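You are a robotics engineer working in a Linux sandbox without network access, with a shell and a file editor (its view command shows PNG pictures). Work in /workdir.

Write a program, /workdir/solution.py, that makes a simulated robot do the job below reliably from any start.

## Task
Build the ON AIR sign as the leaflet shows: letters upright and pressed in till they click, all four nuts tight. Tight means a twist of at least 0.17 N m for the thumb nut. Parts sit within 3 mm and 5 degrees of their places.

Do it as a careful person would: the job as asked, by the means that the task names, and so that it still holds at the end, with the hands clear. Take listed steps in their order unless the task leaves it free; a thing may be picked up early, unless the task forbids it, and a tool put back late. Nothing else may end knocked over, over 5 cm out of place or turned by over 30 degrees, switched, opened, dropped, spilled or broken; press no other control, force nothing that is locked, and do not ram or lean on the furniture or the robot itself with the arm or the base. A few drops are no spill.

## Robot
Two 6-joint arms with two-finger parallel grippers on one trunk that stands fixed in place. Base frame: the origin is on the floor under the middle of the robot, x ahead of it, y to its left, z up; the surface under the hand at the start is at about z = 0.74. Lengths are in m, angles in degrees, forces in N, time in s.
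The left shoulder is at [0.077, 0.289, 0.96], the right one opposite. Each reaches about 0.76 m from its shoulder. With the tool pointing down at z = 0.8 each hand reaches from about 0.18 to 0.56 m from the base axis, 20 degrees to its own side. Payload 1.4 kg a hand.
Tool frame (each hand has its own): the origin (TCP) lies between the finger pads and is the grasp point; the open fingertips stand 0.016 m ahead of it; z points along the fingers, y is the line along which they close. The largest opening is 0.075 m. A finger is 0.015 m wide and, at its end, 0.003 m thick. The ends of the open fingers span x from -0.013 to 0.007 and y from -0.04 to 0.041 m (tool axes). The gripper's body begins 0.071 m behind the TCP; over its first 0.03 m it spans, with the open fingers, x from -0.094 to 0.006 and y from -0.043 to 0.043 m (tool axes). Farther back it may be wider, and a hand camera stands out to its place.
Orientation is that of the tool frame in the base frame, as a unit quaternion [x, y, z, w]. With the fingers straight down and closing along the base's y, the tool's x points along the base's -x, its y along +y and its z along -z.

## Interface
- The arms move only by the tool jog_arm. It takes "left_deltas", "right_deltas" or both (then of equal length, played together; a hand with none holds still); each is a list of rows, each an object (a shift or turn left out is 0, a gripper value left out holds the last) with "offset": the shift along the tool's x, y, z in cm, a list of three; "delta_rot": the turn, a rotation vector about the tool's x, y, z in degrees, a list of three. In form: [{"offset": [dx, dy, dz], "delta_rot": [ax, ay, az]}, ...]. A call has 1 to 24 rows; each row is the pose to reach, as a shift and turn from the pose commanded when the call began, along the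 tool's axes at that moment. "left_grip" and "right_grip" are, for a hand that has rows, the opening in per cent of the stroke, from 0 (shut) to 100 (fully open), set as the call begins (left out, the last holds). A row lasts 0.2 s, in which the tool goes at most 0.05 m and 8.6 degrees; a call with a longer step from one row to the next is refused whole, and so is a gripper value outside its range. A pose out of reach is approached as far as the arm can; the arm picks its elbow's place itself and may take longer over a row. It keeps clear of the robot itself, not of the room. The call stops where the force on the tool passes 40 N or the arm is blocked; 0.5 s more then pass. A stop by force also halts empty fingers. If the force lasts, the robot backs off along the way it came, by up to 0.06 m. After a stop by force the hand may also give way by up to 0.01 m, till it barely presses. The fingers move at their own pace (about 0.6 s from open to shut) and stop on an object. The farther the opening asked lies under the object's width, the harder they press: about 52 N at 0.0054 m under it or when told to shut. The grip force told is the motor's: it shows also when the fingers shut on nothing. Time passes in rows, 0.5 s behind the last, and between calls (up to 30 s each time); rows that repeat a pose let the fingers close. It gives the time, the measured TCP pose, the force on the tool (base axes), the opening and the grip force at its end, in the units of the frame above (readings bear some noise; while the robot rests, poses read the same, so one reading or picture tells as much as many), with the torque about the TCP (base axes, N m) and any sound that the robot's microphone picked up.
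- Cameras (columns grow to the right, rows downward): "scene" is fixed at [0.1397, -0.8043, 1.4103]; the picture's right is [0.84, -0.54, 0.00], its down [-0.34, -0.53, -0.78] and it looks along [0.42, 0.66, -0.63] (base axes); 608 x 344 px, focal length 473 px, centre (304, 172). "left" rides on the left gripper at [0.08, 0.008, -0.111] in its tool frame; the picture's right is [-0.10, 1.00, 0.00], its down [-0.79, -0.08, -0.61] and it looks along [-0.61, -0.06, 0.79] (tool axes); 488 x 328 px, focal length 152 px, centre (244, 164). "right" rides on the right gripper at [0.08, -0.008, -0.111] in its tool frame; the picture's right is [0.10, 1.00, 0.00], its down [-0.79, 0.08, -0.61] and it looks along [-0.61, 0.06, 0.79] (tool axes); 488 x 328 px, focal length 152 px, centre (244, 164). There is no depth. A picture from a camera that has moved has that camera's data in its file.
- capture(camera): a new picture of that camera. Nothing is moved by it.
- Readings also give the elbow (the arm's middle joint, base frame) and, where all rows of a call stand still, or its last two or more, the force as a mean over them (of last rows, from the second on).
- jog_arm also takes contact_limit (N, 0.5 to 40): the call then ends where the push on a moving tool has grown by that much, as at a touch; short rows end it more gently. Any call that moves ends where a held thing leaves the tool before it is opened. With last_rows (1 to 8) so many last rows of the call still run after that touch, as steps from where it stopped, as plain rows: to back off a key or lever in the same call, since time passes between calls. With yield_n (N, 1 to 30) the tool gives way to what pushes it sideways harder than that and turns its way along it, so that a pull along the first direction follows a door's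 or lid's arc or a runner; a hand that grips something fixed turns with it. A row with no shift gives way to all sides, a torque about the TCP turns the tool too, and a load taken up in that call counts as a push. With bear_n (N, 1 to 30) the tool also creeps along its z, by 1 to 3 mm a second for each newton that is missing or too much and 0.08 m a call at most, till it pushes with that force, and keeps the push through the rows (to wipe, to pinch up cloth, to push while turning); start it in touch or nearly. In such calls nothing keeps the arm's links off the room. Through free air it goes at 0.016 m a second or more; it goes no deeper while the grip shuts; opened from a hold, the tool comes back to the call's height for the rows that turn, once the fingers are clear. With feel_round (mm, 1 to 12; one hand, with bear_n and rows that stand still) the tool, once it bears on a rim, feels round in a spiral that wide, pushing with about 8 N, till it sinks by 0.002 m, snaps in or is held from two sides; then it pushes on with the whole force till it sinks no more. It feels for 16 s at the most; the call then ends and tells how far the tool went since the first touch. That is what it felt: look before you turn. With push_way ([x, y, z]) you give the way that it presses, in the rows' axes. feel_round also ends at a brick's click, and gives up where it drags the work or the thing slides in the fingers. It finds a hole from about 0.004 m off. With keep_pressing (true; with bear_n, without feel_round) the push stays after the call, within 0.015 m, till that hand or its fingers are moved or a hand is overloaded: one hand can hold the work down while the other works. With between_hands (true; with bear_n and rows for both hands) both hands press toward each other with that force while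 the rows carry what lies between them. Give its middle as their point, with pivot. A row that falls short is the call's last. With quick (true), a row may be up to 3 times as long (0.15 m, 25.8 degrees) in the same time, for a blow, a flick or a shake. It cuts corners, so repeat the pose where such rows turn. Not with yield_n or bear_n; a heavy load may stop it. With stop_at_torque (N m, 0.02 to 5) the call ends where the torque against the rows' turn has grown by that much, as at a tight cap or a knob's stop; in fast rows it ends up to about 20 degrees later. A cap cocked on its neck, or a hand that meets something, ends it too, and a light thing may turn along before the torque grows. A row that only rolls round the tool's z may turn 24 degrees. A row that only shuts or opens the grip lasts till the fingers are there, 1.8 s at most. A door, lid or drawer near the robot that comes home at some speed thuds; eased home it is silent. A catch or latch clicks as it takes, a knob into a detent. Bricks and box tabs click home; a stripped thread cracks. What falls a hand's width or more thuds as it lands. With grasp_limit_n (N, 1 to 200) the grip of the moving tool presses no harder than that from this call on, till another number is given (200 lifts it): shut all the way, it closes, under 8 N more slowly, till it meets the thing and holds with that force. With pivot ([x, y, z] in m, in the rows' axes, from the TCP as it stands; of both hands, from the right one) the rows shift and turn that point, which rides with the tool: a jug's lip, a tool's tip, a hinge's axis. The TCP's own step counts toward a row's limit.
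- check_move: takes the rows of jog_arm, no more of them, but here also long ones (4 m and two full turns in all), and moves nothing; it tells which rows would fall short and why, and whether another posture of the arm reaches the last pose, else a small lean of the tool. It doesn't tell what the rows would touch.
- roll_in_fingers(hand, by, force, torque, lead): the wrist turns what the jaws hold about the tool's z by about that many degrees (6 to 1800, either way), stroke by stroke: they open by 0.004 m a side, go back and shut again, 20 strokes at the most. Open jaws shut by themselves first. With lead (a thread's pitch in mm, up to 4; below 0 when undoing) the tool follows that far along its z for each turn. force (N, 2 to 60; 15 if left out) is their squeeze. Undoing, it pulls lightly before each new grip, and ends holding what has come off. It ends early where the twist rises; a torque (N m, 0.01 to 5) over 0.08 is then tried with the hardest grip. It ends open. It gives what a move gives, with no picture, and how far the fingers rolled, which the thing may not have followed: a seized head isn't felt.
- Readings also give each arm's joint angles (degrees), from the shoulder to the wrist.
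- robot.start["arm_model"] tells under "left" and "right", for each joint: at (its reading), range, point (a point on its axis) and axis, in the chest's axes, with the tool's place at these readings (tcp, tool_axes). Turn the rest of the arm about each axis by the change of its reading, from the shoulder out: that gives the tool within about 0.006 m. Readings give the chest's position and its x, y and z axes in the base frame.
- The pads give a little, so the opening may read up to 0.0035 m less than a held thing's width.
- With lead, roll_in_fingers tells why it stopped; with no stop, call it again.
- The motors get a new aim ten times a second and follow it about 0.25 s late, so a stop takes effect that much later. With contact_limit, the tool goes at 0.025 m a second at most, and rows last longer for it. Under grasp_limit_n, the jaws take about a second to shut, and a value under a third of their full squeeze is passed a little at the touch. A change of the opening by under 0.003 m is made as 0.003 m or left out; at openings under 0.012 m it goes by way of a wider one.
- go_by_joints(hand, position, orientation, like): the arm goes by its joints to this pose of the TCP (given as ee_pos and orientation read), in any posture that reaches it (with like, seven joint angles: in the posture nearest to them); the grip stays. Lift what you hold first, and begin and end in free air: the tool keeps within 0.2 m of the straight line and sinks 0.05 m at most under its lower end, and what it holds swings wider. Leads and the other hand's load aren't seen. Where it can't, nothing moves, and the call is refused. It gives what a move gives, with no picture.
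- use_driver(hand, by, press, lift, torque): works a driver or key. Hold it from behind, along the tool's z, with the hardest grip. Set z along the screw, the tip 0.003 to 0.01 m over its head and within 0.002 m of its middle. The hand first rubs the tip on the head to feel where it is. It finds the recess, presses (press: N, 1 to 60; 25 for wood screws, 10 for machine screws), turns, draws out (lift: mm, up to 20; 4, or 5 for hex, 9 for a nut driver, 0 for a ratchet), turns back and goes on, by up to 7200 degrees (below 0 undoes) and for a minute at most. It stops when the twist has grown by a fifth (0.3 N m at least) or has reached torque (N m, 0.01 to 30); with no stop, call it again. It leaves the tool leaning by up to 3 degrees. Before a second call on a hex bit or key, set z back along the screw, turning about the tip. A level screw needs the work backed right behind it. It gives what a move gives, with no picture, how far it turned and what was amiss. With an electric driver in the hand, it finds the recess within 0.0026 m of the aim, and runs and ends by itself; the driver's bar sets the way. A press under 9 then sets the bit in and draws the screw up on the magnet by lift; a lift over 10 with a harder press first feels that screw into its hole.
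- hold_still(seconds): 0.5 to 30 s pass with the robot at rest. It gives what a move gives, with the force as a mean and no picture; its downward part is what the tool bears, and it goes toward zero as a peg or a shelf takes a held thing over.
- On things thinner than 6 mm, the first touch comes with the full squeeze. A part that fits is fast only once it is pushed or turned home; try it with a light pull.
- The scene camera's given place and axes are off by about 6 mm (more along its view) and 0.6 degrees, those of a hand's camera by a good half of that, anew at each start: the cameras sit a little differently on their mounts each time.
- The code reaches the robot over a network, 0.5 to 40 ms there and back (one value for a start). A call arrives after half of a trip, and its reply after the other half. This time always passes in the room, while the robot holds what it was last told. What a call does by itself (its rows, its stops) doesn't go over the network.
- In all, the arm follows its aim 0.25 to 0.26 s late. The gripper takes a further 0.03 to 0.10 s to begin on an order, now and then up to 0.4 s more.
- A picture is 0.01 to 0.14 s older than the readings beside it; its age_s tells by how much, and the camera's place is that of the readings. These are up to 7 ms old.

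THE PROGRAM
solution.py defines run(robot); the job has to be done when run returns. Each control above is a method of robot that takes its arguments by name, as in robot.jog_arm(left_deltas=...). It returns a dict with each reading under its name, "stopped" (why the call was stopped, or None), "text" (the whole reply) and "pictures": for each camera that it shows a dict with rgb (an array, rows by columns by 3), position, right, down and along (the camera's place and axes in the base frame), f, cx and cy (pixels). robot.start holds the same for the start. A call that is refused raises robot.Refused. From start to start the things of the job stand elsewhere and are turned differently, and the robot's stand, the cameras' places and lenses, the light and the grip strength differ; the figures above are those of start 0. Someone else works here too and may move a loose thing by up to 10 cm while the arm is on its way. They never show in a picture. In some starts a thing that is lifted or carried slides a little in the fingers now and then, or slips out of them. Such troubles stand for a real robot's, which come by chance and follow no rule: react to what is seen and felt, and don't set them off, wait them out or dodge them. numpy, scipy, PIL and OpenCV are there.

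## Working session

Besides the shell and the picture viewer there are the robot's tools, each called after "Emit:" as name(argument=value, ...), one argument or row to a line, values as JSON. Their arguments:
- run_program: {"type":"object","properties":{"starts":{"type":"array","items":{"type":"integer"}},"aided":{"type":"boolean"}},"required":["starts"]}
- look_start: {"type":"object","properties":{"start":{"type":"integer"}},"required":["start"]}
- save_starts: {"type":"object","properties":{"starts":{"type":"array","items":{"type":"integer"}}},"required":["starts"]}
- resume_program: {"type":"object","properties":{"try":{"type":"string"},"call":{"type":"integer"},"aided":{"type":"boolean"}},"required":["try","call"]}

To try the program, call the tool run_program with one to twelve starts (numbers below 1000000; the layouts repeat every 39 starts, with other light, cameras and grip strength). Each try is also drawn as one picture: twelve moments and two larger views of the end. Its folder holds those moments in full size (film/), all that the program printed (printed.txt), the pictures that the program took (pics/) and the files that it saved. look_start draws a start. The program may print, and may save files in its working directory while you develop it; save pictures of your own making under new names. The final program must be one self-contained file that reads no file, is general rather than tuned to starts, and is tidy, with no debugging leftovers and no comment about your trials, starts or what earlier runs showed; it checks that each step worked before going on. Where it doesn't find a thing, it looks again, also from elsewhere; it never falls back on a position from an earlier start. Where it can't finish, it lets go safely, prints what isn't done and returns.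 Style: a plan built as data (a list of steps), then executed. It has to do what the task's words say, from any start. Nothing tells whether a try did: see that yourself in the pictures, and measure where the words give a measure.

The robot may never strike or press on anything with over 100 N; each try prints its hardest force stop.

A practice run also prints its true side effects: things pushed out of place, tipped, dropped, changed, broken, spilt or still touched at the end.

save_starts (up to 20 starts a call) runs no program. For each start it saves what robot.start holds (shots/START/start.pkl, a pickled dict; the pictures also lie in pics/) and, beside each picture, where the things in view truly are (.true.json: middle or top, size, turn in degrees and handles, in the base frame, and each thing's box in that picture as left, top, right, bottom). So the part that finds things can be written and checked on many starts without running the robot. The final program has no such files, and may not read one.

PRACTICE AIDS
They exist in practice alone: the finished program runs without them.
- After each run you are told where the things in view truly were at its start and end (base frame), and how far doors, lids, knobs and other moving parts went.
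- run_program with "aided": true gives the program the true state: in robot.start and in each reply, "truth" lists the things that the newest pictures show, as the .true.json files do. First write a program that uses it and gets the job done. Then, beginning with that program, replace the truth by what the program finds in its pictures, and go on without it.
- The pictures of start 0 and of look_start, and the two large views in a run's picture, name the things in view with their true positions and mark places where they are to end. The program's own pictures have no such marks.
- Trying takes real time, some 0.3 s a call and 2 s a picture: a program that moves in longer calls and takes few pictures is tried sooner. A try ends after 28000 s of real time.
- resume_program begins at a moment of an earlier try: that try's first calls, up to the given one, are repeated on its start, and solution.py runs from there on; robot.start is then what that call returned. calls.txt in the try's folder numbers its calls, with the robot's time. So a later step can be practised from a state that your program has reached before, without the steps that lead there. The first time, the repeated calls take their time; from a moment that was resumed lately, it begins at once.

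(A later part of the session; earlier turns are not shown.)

Emit:
run_program(
  starts=[90,91,92,93,94,95,96,97,98,99,100,101],
)

```text
start 90: the program ran to its end; ended at 2150 s after 1132 calls; force stops 0; side effects: none; picture: runs/071_start90/film.png
truly, at the start (base frame, m): sign case middle [0.371, -0.068, 0.768], turned 88.0 degrees; spacer sleeve middle [0.463, -0.325, 0.75], turned -172.0 degrees; spacer sleeve middle [0.307, -0.3, 0.75], turned -87.0 degrees; spacer sleeve middle [0.239, -0.229, 0.75], turned -99.0 degrees; spacer sleeve middle [0.438, -0.402, 0.75], turned 150.0 degrees; clear cover middle [0.515, -0.098, 0.802], turned -97.0 degrees; red letter tile middle [0.354, 0.322, 0.749], turned -82.0 degrees; orange letter tile middle [0.49, 0.29, 0.749], turned -71.0 degrees; yellow letter tile middle [0.577, 0.143, 0.749], turned -179.0 degrees; green letter tile middle [0.271, 0.185, 0.749], turned -136.0 degrees; blue letter tile middle [0.398, 0.179, 0.749], turned -131.0 degrees; thumb nut middle [0.299, -0.412, 0.747], turned 66.0 degrees; thumb nut middle [0.227, -0.176, 0.747], turned 7.0 degrees; thumb nut middle [0.24, -0.276, 0.747], turned -127.0 degrees; thumb nut middle [0.357, -0.462, 0.747], turned -31.0 degrees; cover stand middle [0.515, -0.098, 0.752], turned -97.0 degrees
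truly, at the end (base frame, m): sign case middle [0.371, -0.067, 0.768], turned 88.0 degrees; spacer sleeve middle [0.411, 0.094, 0.771], turned -174.0 degrees; spacer sleeve middle [0.331, -0.228, 0.771], turned -88.0 degrees; spacer sleeve middle [0.34, 0.096, 0.771], turned -174.0 degrees; spacer sleeve middle [0.404, -0.23, 0.771], turned -144.0 degrees; clear cover middle [0.371, -0.067, 0.783], turned -91.0 degrees; red letter tile middle [0.368, -0.183, 0.766], turned 88.0 degrees; orange letter tile middle [0.37, -0.131, 0.766], turned -91.0 degrees; yellow letter tile middle [0.372, -0.055, 0.766], turned 88.0 degrees; green letter tile middle [0.373, -0.003, 0.766], turned 88.0 degrees; blue letter tile middle [0.375, 0.049, 0.766], turned 89.0 degrees; thumb nut middle [0.403, -0.23, 0.793], turned 91.0 degrees; thumb nut middle [0.34, 0.096, 0.793], turned 46.0 degrees; thumb nut middle [0.412, 0.094, 0.793], turned 46.0 degrees; thumb nut middle [0.331, -0.228, 0.793], turned -6.0 degrees; cover stand middle [0.507, -0.098, 0.752], turned -97.0 degrees
Setback (press in the letter O): cannot convert float NaN to integer
Setback (press in the letter O): cannot convert float NaN to integer
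Setback (press in the letter O): the arm was stopped on its way down
The sign is built.

start 91: the program ran to its end; ended at 3072 s after 1653 calls; force stops 0; side effects: none; picture: runs/071_start91/film.png
truly, at the start (base frame, m): sign case middle [0.521, -0.105, 0.768], turned -90.0 degrees; spacer sleeve middle [0.515, -0.525, 0.75], turned -71.0 degrees; spacer sleeve middle [0.362, -0.525, 0.75], turned -145.0 degrees; spacer sleeve middle [0.373, -0.162, 0.75], turned 170.0 degrees; spacer sleeve middle [0.416, -0.24, 0.75], turned 140.0 degrees; clear cover middle [0.634, -0.113, 0.802], turned -91.0 degrees; red letter tile middle [0.345, 0.118, 0.749], turned 7.0 degrees; orange letter tile middle [0.717, 0.037, 0.749], turned 107.0 degrees; yellow letter tile middle [0.405, -0.035, 0.749], turned -7.0 degrees; green letter tile middle [0.43, 0.209, 0.749], turned 60.0 degrees; blue letter tile middle [0.526, 0.214, 0.749], turned -34.0 degrees; thumb nut middle [0.4, -0.337, 0.747], turned 6.0 degrees; thumb nut middle [0.547, -0.413, 0.747], turned -32.0 degrees; thumb nut middle [0.718, -0.06, 0.747], turned 52.0 degrees; thumb nut middle [0.414, -0.395, 0.747], turned -136.0 degrees; cover stand middle [0.634, -0.113, 0.752], turned -91.0 degrees
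truly, at the end (base frame, m): sign case middle [0.521, -0.106, 0.768], turned -91.0 degrees; spacer sleeve middle [0.488, 0.056, 0.771], turned 141.0 degrees; spacer sleeve middle [0.559, 0.056, 0.771], turned -154.0 degrees; clear cover middle [0.52, -0.107, 0.783], turned -91.0 degrees; red letter tile middle [0.523, 0.01, 0.766], turned 89.0 degrees; orange letter tile middle [0.522, -0.042, 0.766], turned -91.0 degrees; yellow letter tile middle [0.52, -0.118, 0.766], turned -91.0 degrees; green letter tile middle [0.52, -0.17, 0.766], turned 89.0 degrees; thumb nut middle [0.559, 0.055, 0.793], turned -162.0 degrees; thumb nut middle [0.718, -0.069, 0.747], turned 41.0 degrees; thumb nut middle [0.487, 0.056, 0.793], turned -122.0 degrees
Setback (put a sleeve on stud 2): cannot convert float NaN to integer
Setback (put a sleeve on stud 2): cannot convert float NaN to integer
Setback (put a sleeve on stud 2): the arm was stopped on its way down
Setback (tighten a nut on stud 4): the nut is not where it was
Setback (tighten a nut on stud 4): the nut is not where it was
Setback (tighten a nut on stud 4): the nut is not where it was
Setback (tighten a nut on stud 4): there is no place to look from
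Setback (tighten a nut on stud 4): the nut is not in the fingers
Setback (tighten a nut on stud 4): there is no place to look from
Setback (tighten a nut on stud 4): the fallen nut cannot be taken
Setback (tighten a nut on stud 4): the nut is not in the fingers
Setback (tighten a nut on stud 4): the nut is not in the fingers
Setback (tighten a nut on stud 4): the fallen nut cannot be taken
Setback (tighten a nut on stud 4): the nut is not in the fingers
Setback (tighten a nut on stud 4): the nut is not in the fingers
Not done: tighten a nut on stud 4

start 92: the program ran to its end; ended at 2247 s after 1197 calls; force stops 0; side effects: none; picture: runs/071_start92/film.png
truly, at the start (base frame, m): sign case middle [0.475, -0.104, 0.768], turned -91.0 degrees; spacer sleeve middle [0.537, -0.369, 0.75], turned 132.0 degrees; spacer sleeve middle [0.282, -0.218, 0.75], turned 167.0 degrees; spacer sleeve middle [0.661, -0.241, 0.75], turned 38.0 degrees; spacer sleeve middle [0.497, -0.369, 0.75], turned -68.0 degrees; clear cover middle [0.603, -0.027, 0.802], turned -80.0 degrees; red letter tile middle [0.477, 0.14, 0.749], turned 46.0 degrees; orange letter tile middle [0.445, 0.32, 0.749], turned 114.0 degrees; yellow letter tile middle [0.344, 0.104, 0.749], turned 110.0 degrees; green letter tile middle [0.311, 0.246, 0.749], turned -68.0 degrees; blue letter tile middle [0.309, -0.035, 0.749], turned -138.0 degrees; thumb nut middle [0.307, -0.415, 0.747], turned -80.0 degrees; thumb nut middle [0.675, -0.43, 0.747], turned 164.0 degrees; thumb nut middle [0.606, -0.477, 0.747], turned 127.0 degrees; thumb nut middle [0.368, -0.252, 0.747], turned -94.0 degrees; cover stand middle [0.603, -0.027, 0.752], turned -80.0 degrees
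truly, at the end (base frame, m): sign case middle [0.474, -0.103, 0.768], turned -90.0 degrees; spacer sleeve middle [0.437, -0.265, 0.771], turned 161.0 degrees; spacer sleeve middle [0.512, 0.058, 0.771], turned 44.0 degrees; spacer sleeve middle [0.439, 0.059, 0.771], turned -115.0 degrees; clear cover middle [0.475, -0.102, 0.783], turned -90.0 degrees; red letter tile middle [0.475, 0.013, 0.766], turned 89.0 degrees; orange letter tile middle [0.474, -0.039, 0.766], turned 90.0 degrees; yellow letter tile middle [0.474, -0.115, 0.766], turned -90.0 degrees; green letter tile middle [0.474, -0.167, 0.766], turned -90.0 degrees; blue letter tile middle [0.473, -0.219, 0.766], turned -91.0 degrees; thumb nut middle [0.439, 0.059, 0.793], turned -127.0 degrees; thumb nut middle [0.437, -0.265, 0.793], turned 159.0 degrees; thumb nut middle [0.509, -0.265, 0.793], turned 179.0 degrees; thumb nut middle [0.511, 0.059, 0.793], turned -159.0 degrees
The sign is built.

start 93: the program ran to its end; ended at 1942 s after 1022 calls; force stops 0; side effects: none; picture: runs/071_start93/film.png
truly, at the start (base frame, m): sign case middle [0.42, -0.046, 0.768], turned -92.0 degrees; spacer sleeve middle [0.391, -0.383, 0.75], turned -162.0 degrees; spacer sleeve middle [0.456, -0.361, 0.75], turned -90.0 degrees; spacer sleeve middle [0.568, -0.231, 0.75], turned -179.0 degrees; spacer sleeve middle [0.528, -0.285, 0.75], turned 19.0 degrees; clear cover middle [0.546, 0.01, 0.802], turned -102.0 degrees; red letter tile middle [0.385, 0.354, 0.749], turned 69.0 degrees; orange letter tile middle [0.657, 0.22, 0.749], turned 161.0 degrees; yellow letter tile middle [0.266, 0.304, 0.749], turned 77.0 degrees; green letter tile middle [0.521, 0.236,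 0.749], turned -118.0 degrees; blue letter tile middle [0.292, 0.167, 0.749], turned -124.0 degrees; thumb nut middle [0.492, -0.45, 0.747], turned 101.0 degrees; thumb nut middle [0.226, -0.01, 0.747], turned 16.0 degrees; thumb nut middle [0.43, -0.306, 0.747], turned 11.0 degrees; thumb nut middle [0.259, -0.085, 0.747], turned 167.0 degrees; cover stand middle [0.546, 0.01, 0.752], turned -102.0 degrees
truly, at the end (base frame, m): sign case middle [0.421, -0.046, 0.768], turned -93.0 degrees; spacer sleeve middle [0.393, 0.117, 0.771], turned 141.0 degrees; spacer sleeve middle [0.449, -0.209, 0.771], turned -85.0 degrees; spacer sleeve middle [0.465, 0.114, 0.771], turned -54.0 degrees; spacer sleeve middle [0.377, -0.206, 0.771], turned -12.0 degrees; clear cover middle [0.42, -0.045, 0.783], turned -93.0 degrees; red letter tile middle [0.426, 0.07, 0.766], turned 87.0 degrees; orange letter tile middle [0.424, 0.018, 0.766], turned 87.0 degrees; yellow letter tile middle [0.42, -0.058, 0.766], turned -93.0 degrees; green letter tile middle [0.418, -0.11, 0.766], turned 87.0 degrees; blue letter tile middle [0.416, -0.162, 0.766], turned -93.0 degrees; thumb nut middle [0.378, -0.206, 0.793], turned 106.0 degrees; thumb nut middle [0.392, 0.118, 0.793], turned 16.0 degrees; thumb nut middle [0.449, -0.209, 0.793], turned 16.0 degrees; thumb nut middle [0.464, 0.115, 0.793], turned -164.0 degrees
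The sign is built.

start 94: the program ran to its end; ended at 1848 s after 963 calls; force stops 0; side effects: none; picture: runs/071_start94/film.png
truly, at the start (base frame, m): sign case middle [0.417, 0.02, 0.768], turned -89.0 degrees; spacer sleeve middle [0.307, -0.068, 0.75], turned 22.0 degrees; spacer sleeve middle [0.424, -0.21, 0.75], turned -70.0 degrees; spacer sleeve middle [0.28, 0.065, 0.75], turned -4.0 degrees; spacer sleeve middle [0.482, -0.275, 0.75], turned -22.0 degrees; clear cover middle [0.547, -0.012, 0.802], turned -77.0 degrees; red letter tile middle [0.275, 0.246, 0.749], turned -8.0 degrees; orange letter tile middle [0.472, 0.256, 0.749], turned -85.0 degrees; yellow letter tile middle [0.269, 0.454, 0.749], turned 24.0 degrees; green letter tile middle [0.429, 0.357, 0.749], turned 172.0 degrees; blue letter tile middle [0.635, 0.211, 0.749], turned 168.0 degrees; thumb nut middle [0.271, -0.017, 0.747], turned -49.0 degrees; thumb nut middle [0.399, -0.275, 0.747], turned 142.0 degrees; thumb nut middle [0.286, -0.155, 0.747], turned 23.0 degrees; thumb nut middle [0.285, -0.239, 0.747], turned 165.0 degrees; cover stand middle [0.547, -0.012, 0.752], turned -77.0 degrees
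truly, at the end (base frame, m): sign case middle [0.417, 0.02, 0.768], turned -89.0 degrees; spacer sleeve middle [0.451, 0.183, 0.771], turned 170.0 degrees; spacer sleeve middle [0.454, -0.141, 0.771], turned -81.0 degrees; spacer sleeve middle [0.379, 0.183, 0.771], turned 26.0 degrees; spacer sleeve middle [0.382, -0.142, 0.771], turned -9.0 degrees; clear cover middle [0.416, 0.022, 0.783], turned -89.0 degrees; red letter tile middle [0.416, 0.136, 0.766], turned -89.0 degrees; orange letter tile middle [0.416, 0.084, 0.766], turned 91.0 degrees; yellow letter tile middle [0.417, 0.008, 0.766], turned -89.0 degrees; green letter tile middle [0.418, -0.044, 0.766], turned 91.0 degrees; blue letter tile middle [0.418, -0.096, 0.766], turned -89.0 degrees; thumb nut middle [0.451, 0.183, 0.793], turned -19.0 degrees; thumb nut middle [0.383, -0.142, 0.793], turned 153.0 degrees; thumb nut middle [0.379, 0.182, 0.793], turned -57.0 degrees; thumb nut middle [0.455, -0.141, 0.793], turned 153.0 degrees
The sign is built.

start 95: the program ran to its end; ended at 2574 s after 1379 calls; force stops 0; side effects: none; picture: runs/071_start95/film.png
truly, at the start (base frame, m): sign case middle [0.495, 0.093, 0.768], turned -90.0 degrees; spacer sleeve middle [0.392, -0.185, 0.75], turned 152.0 degrees; spacer sleeve middle [0.491, -0.365, 0.75], turned -93.0 degrees; spacer sleeve middle [0.574, -0.18, 0.75], turned -125.0 degrees; clear cover middle [0.601, 0.101, 0.802], turned -87.0 degrees; red letter tile middle [0.358, 0.514, 0.749], turned 147.0 degrees; orange letter tile middle [0.566, 0.391, 0.749], turned 77.0 degrees; yellow letter tile middle [0.454, 0.359, 0.749], turned 89.0 degrees; green letter tile middle [0.718, 0.294, 0.749],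 turned 127.0 degrees; blue letter tile middle [0.363, 0.089, 0.749], turned 75.0 degrees; thumb nut middle [0.346, -0.162, 0.747], turned -146.0 degrees; thumb nut middle [0.358, -0.086, 0.747], turned 175.0 degrees; thumb nut middle [0.715, 0.121, 0.747], turned 95.0 degrees; thumb nut middle [0.496, -0.163, 0.747], turned -146.0 degrees; cover stand middle [0.601, 0.101, 0.752], turned -87.0 degrees
truly, at the end (base frame, m): sign case middle [0.494, 0.094, 0.768], turned -90.0 degrees; spacer sleeve middle [0.459, 0.255, 0.771], turned -133.0 degrees; spacer sleeve middle [0.459, -0.068, 0.771], turned -118.0 degrees; spacer sleeve middle [0.529, -0.069, 0.771], turned -143.0 degrees; spacer sleeve middle [0.53, 0.256, 0.771], turned 65.0 degrees; clear cover middle [0.494, 0.093, 0.783], turned -90.0 degrees; red letter tile middle [0.494, 0.21, 0.766], turned 90.0 degrees; orange letter tile middle [0.494, 0.158, 0.766], turned -90.0 degrees; yellow letter tile middle [0.494, 0.082, 0.766], turned -90.0 degrees; green letter tile middle [0.494, 0.03, 0.766], turned 90.0 degrees; blue letter tile middle [0.494, -0.022, 0.766], turned -90.0 degrees; thumb nut middle [0.531, 0.256, 0.793], turned -141.0 degrees; thumb nut middle [0.458, -0.068, 0.793], turned 54.0 degrees; thumb nut middle [0.53, -0.068, 0.793], turned 12.0 degrees
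Setback (press in the letter N): the arm was stopped on its way
Setback (press in the letter A): the A has not clicked
The sign is built.

start 96: the program ran to its end; ended at 2199 s after 1233 calls; force stops 0; side effects: none; picture: runs/071_start96/film.png
truly, at the start (base frame, m): sign case middle [0.403, -0.046, 0.768], turned -85.0 degrees; spacer sleeve middle [0.47, -0.409, 0.75], turned 101.0 degrees; spacer sleeve middle [0.258, -0.129, 0.75], turned -125.0 degrees; spacer sleeve middle [0.25, -0.2, 0.75], turned 36.0 degrees; spacer sleeve middle [0.379, -0.512, 0.75], turned -75.0 degrees; clear cover middle [0.551, -0.085, 0.802], turned -86.0 degrees; red letter tile middle [0.28, 0.194, 0.749], turned 18.0 degrees; orange letter tile middle [0.267, -0.007, 0.749], turned 45.0 degrees; yellow letter tile middle [0.554, 0.178, 0.749], turned -79.0 degrees; green letter tile middle [0.294, 0.286, 0.749], turned 162.0 degrees; blue letter tile middle [0.52, 0.288, 0.749], turned 55.0 degrees; thumb nut middle [0.62, -0.117, 0.747], turned -129.0 degrees; thumb nut middle [0.362, -0.361, 0.747], turned -33.0 degrees; thumb nut middle [0.208, -0.102, 0.747], turned 124.0 degrees; thumb nut middle [0.563, -0.375, 0.747], turned 142.0 degrees; cover stand middle [0.551, -0.085, 0.752], turned -86.0 degrees
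truly, at the end (base frame, m): sign case middle [0.403, -0.047, 0.768], turned -85.0 degrees; spacer sleeve middle [0.353, 0.111, 0.771], turned 72.0 degrees; spacer sleeve middle [0.426, 0.118, 0.771], turned -45.0 degrees; spacer sleeve middle [0.38, -0.212, 0.771], turned -2.0 degrees; spacer sleeve middle [0.452, -0.205, 0.771], turned 34.0 degrees; clear cover middle [0.403, -0.048, 0.783], turned -85.0 degrees; red letter tile middle [0.393, 0.069, 0.766], turned 95.0 degrees; orange letter tile middle [0.398, 0.017, 0.766], turned 95.0 degrees; yellow letter tile middle [0.404, -0.059, 0.766], turned -85.0 degrees; green letter tile middle [0.408, -0.11, 0.766], turned 95.0 degrees; blue letter tile middle [0.412, -0.162, 0.766], turned -85.0 degrees; thumb nut middle [0.38, -0.211, 0.793], turned -142.0 degrees; thumb nut middle [0.354, 0.112, 0.793], turned -92.0 degrees; thumb nut middle [0.426, 0.118, 0.793], turned 45.0 degrees; thumb nut middle [0.452, -0.205, 0.793], turned 31.0 degrees
Setback (tighten a nut on stud 3): the nut does not go onto its place
The sign is built.

start 97: the program ran to its end; ended at 2012 s after 1041 calls; force stops 0; side effects: none; picture: runs/071_start97/film.png
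truly, at the start (base frame, m): sign case middle [0.461, 0.057, 0.768], turned -92.0 degrees; spacer sleeve middle [0.322, 0.107, 0.75], turned -117.0 degrees; spacer sleeve middle [0.331, -0.155, 0.75], turned 105.0 degrees; spacer sleeve middle [0.387, -0.165, 0.75], turned -85.0 degrees; spacer sleeve middle [0.271, 0.085, 0.75], turned -54.0 degrees; clear cover middle [0.594, 0.004, 0.802], turned -97.0 degrees; red letter tile middle [0.443, 0.443, 0.749], turned -36.0 degrees; orange letter tile middle [0.531, 0.293, 0.749], turned 6.0 degrees; yellow letter tile middle [0.316, 0.315, 0.749], turned 156.0 degrees; green letter tile middle [0.542, 0.468, 0.749], turned -163.0 degrees; blue letter tile middle [0.313, 0.194, 0.749], turned -96.0 degrees; thumb nut middle [0.485, -0.206, 0.747], turned 144.0 degrees; thumb nut middle [0.673, -0.116, 0.747], turned 101.0 degrees; thumb nut middle [0.49, -0.289, 0.747], turned 77.0 degrees; thumb nut middle [0.504, -0.159, 0.747], turned 83.0 degrees; cover stand middle [0.594, 0.004, 0.752], turned -97.0 degrees
truly, at the end (base frame, m): sign case middle [0.461, 0.058, 0.768], turned -92.0 degrees; spacer sleeve middle [0.43, 0.22, 0.771], turned -87.0 degrees; spacer sleeve middle [0.491, -0.106, 0.771], turned 156.0 degrees; spacer sleeve middle [0.42, -0.103, 0.771], turned -88.0 degrees; spacer sleeve middle [0.501, 0.218, 0.771], turned -25.0 degrees; clear cover middle [0.46, 0.056, 0.783], turned -92.0 degrees; red letter tile middle [0.465, 0.173, 0.766], turned -92.0 degrees; orange letter tile middle [0.463, 0.121, 0.766], turned -92.0 degrees; yellow letter tile middle [0.46, 0.046, 0.766], turned -92.0 degrees; green letter tile middle [0.458, -0.006, 0.766], turned 88.0 degrees; blue letter tile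 middle [0.457, -0.058, 0.766], turned -92.0 degrees; thumb nut middle [0.419, -0.103, 0.793], turned 136.0 degrees; thumb nut middle [0.502, 0.218, 0.793], turned 172.0 degrees; thumb nut middle [0.491, -0.106, 0.793], turned 12.0 degrees; thumb nut middle [0.43, 0.221, 0.793], turned -149.0 degrees
Setback (press in the letter A): the A is not where it was
Setback (press in the letter R): the arm was stopped on its way
The sign is built.

start 98: the program ran to its end; ended at 2219 s after 1212 calls; force stops 0; side effects: none; picture: runs/071_start98/film.png
truly, at the start (base frame, m): sign case middle [0.497, -0.075, 0.768], turned -83.0 degrees; spacer sleeve middle [0.527, -0.38, 0.75], turned 138.0 degrees; spacer sleeve middle [0.698, -0.27, 0.75], turned 166.0 degrees; spacer sleeve middle [0.374, -0.361, 0.75], turned 39.0 degrees; spacer sleeve middle [0.355, -0.223, 0.75], turned 167.0 degrees; clear cover middle [0.657, -0.044, 0.802], turned -94.0 degrees; red letter tile middle [0.354, 0.308, 0.749], turned -169.0 degrees; orange letter tile middle [0.348, -0.031, 0.749], turned 148.0 degrees; yellow letter tile middle [0.614, 0.334, 0.749], turned 147.0 degrees; green letter tile middle [0.442, 0.222, 0.749], turned 84.0 degrees; blue letter tile middle [0.352, 0.128, 0.749], turned 30.0 degrees; thumb nut middle [0.432, -0.352, 0.747], turned 108.0 degrees; thumb nut middle [0.44, -0.46, 0.747], turned -140.0 degrees; thumb nut middle [0.386, -0.309, 0.747], turned -15.0 degrees; thumb nut middle [0.528, -0.43, 0.747], turned 142.0 degrees; cover stand middle [0.657, -0.044, 0.752], turned -94.0 degrees
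truly, at the end (base frame, m): sign case middle [0.497, -0.074, 0.768], turned -83.0 degrees; spacer sleeve middle [0.551, -0.231, 0.771], turned 112.0 degrees; spacer sleeve middle [0.481, -0.24, 0.771], turned 144.0 degrees; spacer sleeve middle [0.442, 0.082, 0.771], turned -13.0 degrees; spacer sleeve middle [0.512, 0.091, 0.771], turned -31.0 degrees; clear cover middle [0.496, -0.075, 0.783], turned -83.0 degrees; red letter tile middle [0.482, 0.041, 0.766], turned 97.0 degrees; orange letter tile middle [0.489, -0.011, 0.766], turned 97.0 degrees; yellow letter tile middle [0.498, -0.086, 0.766], turned -83.0 degrees; green letter tile middle [0.504, -0.138, 0.766], turned 97.0 degrees; blue letter tile middle [0.511, -0.189, 0.766], turned -83.0 degrees; thumb nut middle [0.441, 0.082, 0.793], turned -81.0 degrees; thumb nut middle [0.552, -0.231, 0.793], turned 131.0 degrees; thumb nut middle [0.512, 0.091, 0.793], turned -78.0 degrees
The sign is built.

start 99: the program ran to its end; ended at 1998 s after 1061 calls; force stops 0; side effects: none; picture: runs/071_start99/film.png
truly, at the start (base frame, m): sign case middle [0.525, 0.054, 0.768], turned -90.0 degrees; spacer sleeve middle [0.524, -0.168, 0.75], turned 24.0 degrees; spacer sleeve middle [0.35, -0.171, 0.75], turned 48.0 degrees; spacer sleeve middle [0.668, -0.238, 0.75], turned 23.0 degrees; spacer sleeve middle [0.384, -0.024, 0.75], turned 43.0 degrees; clear cover middle [0.653, 0.049, 0.802], turned -75.0 degrees; red letter tile middle [0.418, 0.438, 0.749], turned -31.0 degrees; orange letter tile middle [0.637, 0.359, 0.749], turned 158.0 degrees; yellow letter tile middle [0.407, 0.089, 0.749], turned -62.0 degrees; green letter tile middle [0.52, 0.337, 0.749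], turned 53.0 degrees; blue letter tile middle [0.386, 0.241, 0.749], turned 142.0 degrees; thumb nut middle [0.521, -0.219, 0.747], turned -156.0 degrees; thumb nut middle [0.434, -0.29, 0.747], turned -105.0 degrees; thumb nut middle [0.422, -0.099, 0.747], turned 88.0 degrees; thumb nut middle [0.515, -0.286, 0.747], turned -61.0 degrees; cover stand middle [0.653, 0.049, 0.752], turned -75.0 degrees
truly, at the end (base frame, m): sign case middle [0.523, 0.054, 0.768], turned -90.0 degrees; spacer sleeve middle [0.559, -0.107, 0.771], turned -67.0 degrees; spacer sleeve middle [0.486, 0.216, 0.771], turned 97.0 degrees; spacer sleeve middle [0.487, -0.108, 0.771], turned 23.0 degrees; spacer sleeve middle [0.558, 0.216, 0.771], turned 8.0 degrees; clear cover middle [0.523, 0.053, 0.783], turned -90.0 degrees; red letter tile middle [0.522, 0.17, 0.766], turned -90.0 degrees; orange letter tile middle [0.523, 0.118, 0.766], turned 90.0 degrees; yellow letter tile middle [0.523, 0.042, 0.766], turned -90.0 degrees; green letter tile middle [0.523, -0.01, 0.766], turned -89.0 degrees; blue letter tile middle [0.524, -0.062, 0.766], turned -90.0 degrees; thumb nut middle [0.486, 0.216, 0.793], turned -110.0 degrees; thumb nut middle [0.488, -0.108, 0.793], turned -60.0 degrees; thumb nut middle [0.558, 0.216, 0.793], turned 106.0 degrees; thumb nut middle [0.56, -0.108, 0.793], turned -178.0 degrees
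The sign is built.

start 100: the program ran to its end; ended at 2324 s after 1199 calls; force stops 0; side effects: none; picture: runs/071_start100/film.png
truly, at the start (base frame, m): sign case middle [0.397, 0.036, 0.768], turned -86.0 degrees; spacer sleeve middle [0.602, -0.304, 0.75], turned -89.0 degrees; spacer sleeve middle [0.252, -0.259, 0.75], turned 53.0 degrees; spacer sleeve middle [0.3, -0.093, 0.75], turned 154.0 degrees; spacer sleeve middle [0.28, -0.148, 0.75], turned -146.0 degrees; clear cover middle [0.518, -0.011, 0.802], turned -90.0 degrees; red letter tile middle [0.621, 0.295, 0.749], turned -157.0 degrees; orange letter tile middle [0.672, 0.088, 0.749], turned 162.0 degrees; yellow letter tile middle [0.489, 0.426, 0.749], turned 98.0 degrees; green letter tile middle [0.332, 0.42, 0.749], turned -160.0 degrees; blue letter tile middle [0.258, 0.098, 0.749], turned -22.0 degrees; thumb nut middle [0.321, -0.237, 0.747], turned -158.0 degrees; thumb nut middle [0.46, -0.251, 0.747], turned -138.0 degrees; thumb nut middle [0.575, -0.231, 0.747], turned 92.0 degrees; thumb nut middle [0.587, -0.123, 0.747], turned -90.0 degrees; cover stand middle [0.518, -0.011, 0.752], turned -90.0 degrees
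truly, at the end (base frame, m): sign case middle [0.397, 0.037, 0.768], turned -86.0 degrees; spacer sleeve middle [0.371, -0.128, 0.771], turned -56.0 degrees; spacer sleeve middle [0.442, -0.123, 0.771], turned 82.0 degrees; spacer sleeve middle [0.422, 0.2, 0.771], turned -137.0 degrees; clear cover middle [0.396, 0.036, 0.783], turned -86.0 degrees; red letter tile middle [0.389, 0.153, 0.766], turned 94.0 degrees; orange letter tile middle [0.393, 0.101, 0.766], turned 94.0 degrees; yellow letter tile middle [0.397, 0.025, 0.766], turned -86.0 degrees; green letter tile middle [0.401, -0.027, 0.766], turned 94.0 degrees; blue letter tile middle [0.404, -0.079, 0.766], turned -87.0 degrees; thumb nut middle [0.443, -0.123, 0.793], turned -77.0 degrees; thumb nut middle [0.371, -0.127, 0.793], turned -8.0 degrees; thumb nut middle [0.422, 0.201, 0.793], turned -8.0 degrees
Setback (press in the letter I): the I is not where it was
Setback (tighten a nut on stud 1): the arm was stopped on its way
Setback (tighten a nut on stud 3): the arm was stopped on its way
The sign is built.

start 101: the program ran to its end; ended at 2032 s after 1036 calls; force stops 0; side effects: none; picture: runs/071_start101/film.png
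truly, at the start (base frame, m): sign case middle [0.444, -0.047, 0.768], turned 89.0 degrees; spacer sleeve middle [0.606, -0.377, 0.75], turned 120.0 degrees; spacer sleeve middle [0.34, -0.037, 0.75], turned -2.0 degrees; spacer sleeve middle [0.328, -0.204, 0.75], turned -101.0 degrees; spacer sleeve middle [0.538, -0.354, 0.75], turned -180.0 degrees; clear cover middle [0.604, -0.04, 0.802], turned -85.0 degrees; red letter tile middle [0.285, 0.02, 0.749], turned 79.0 degrees; orange letter tile middle [0.495, 0.186, 0.749], turned -72.0 degrees; yellow letter tile middle [0.535, 0.257, 0.749], turned 73.0 degrees; green letter tile middle [0.647, 0.197, 0.749], turned 131.0 degrees; blue letter tile middle [0.324, 0.144, 0.749], turned -7.0 degrees; thumb nut middle [0.578, -0.315, 0.747], turned 166.0 degrees; thumb nut middle [0.435, -0.303, 0.747], turned -85.0 degrees; thumb nut middle [0.324, -0.366, 0.747], turned -110.0 degrees; thumb nut middle [0.354, -0.469, 0.747], turned 116.0 degrees; cover stand middle [0.604, -0.04, 0.752], turned -85.0 degrees
truly, at the end (base frame, m): sign case middle [0.444, -0.047, 0.768], turned 89.0 degrees; spacer sleeve middle [0.484, 0.114, 0.771], turned 112.0 degrees; spacer sleeve middle [0.404, -0.208, 0.771], turned -47.0 degrees; spacer sleeve middle [0.477, -0.209, 0.771], turned -116.0 degrees; spacer sleeve middle [0.411, 0.116, 0.771], turned -83.0 degrees; clear cover middle [0.445, -0.046, 0.783], turned -91.0 degrees; red letter tile middle [0.442, -0.163, 0.766], turned 89.0 degrees; orange letter tile middle [0.443, -0.111, 0.766], turned -91.0 degrees; yellow letter tile middle [0.444, -0.035, 0.766], turned 89.0 degrees; green letter tile middle [0.445, 0.017, 0.766], turned 89.0 degrees; blue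 letter tile middle [0.446, 0.069, 0.766], turned 89.0 degrees; thumb nut middle [0.483, 0.115, 0.793], turned 16.0 degrees; thumb nut middle [0.405, -0.208, 0.793], turned -82.0 degrees; thumb nut middle [0.411, 0.116, 0.793], turned 48.0 degrees; thumb nut middle [0.477, -0.209, 0.793], turned 144.0 degrees
The sign is built.
```

```bash
cd /workdir && cp -r src src_071 && cp solution.py sol_071.py && ls runs | tail -14 && cat hl.sh sl.sh && grep -n -B12 -A25 "NaN" runs/071_start90/log.txt | cut -c1-220 | head -150
```

```text
070_start88
070_start89
071_start100
071_start101
071_start90
071_start91
071_start92
071_start93
071_start94
071_start95
071_start96
071_start97
071_start98
071_start99
#!/bin/bash
# hl.sh run [width]: high-level log
R=runs/$1; [ -d $R ] || R=$(ls -d runs/$1* | tail -1)
grep -v "^  #\|^ALIGHT\|^STROKE\|^LOOK\|^CHECKP\|^TOUCH\|^RELAY\|^TURNING" $R/log.txt | sed 's/np.float64//g; s/array(//g; s/carry_out //g; s/([0-9.]*s)//; s/\([0-9]\{3\}\)\.[0-9]*/\1/g' | tr -s ' ' | grep -v "^SINK ((-0.005\|^SEE_STRAY_RING \[\]" | cut -c1-${2:-170}
#!/bin/bash
# sl.sh run from to : log between two calls
R=runs/$1; [ -d $R ] || R=$(ls -d runs/$1* | tail -1)
awk -v a=$2 -v b=$3 '/^  #/{n=substr($1,2)+0} n>=a&&n<=b' $R/log.txt | sed "s/{'grasp_limit_n': \([0-9]*\), '[a-z]*_grip': \([0-9]*\)[^}]*}/G\1,\2/; s/ jog_//; s/; the commanded.*//; s/carry_out //g; s/ T [-0-9.]*//; s/([0-9.]*s)//" | tr -s ' ' | awk '/capture/{printf "(pic %s) ",$3;next}{print}' | cut -c1-${4:-200}
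```

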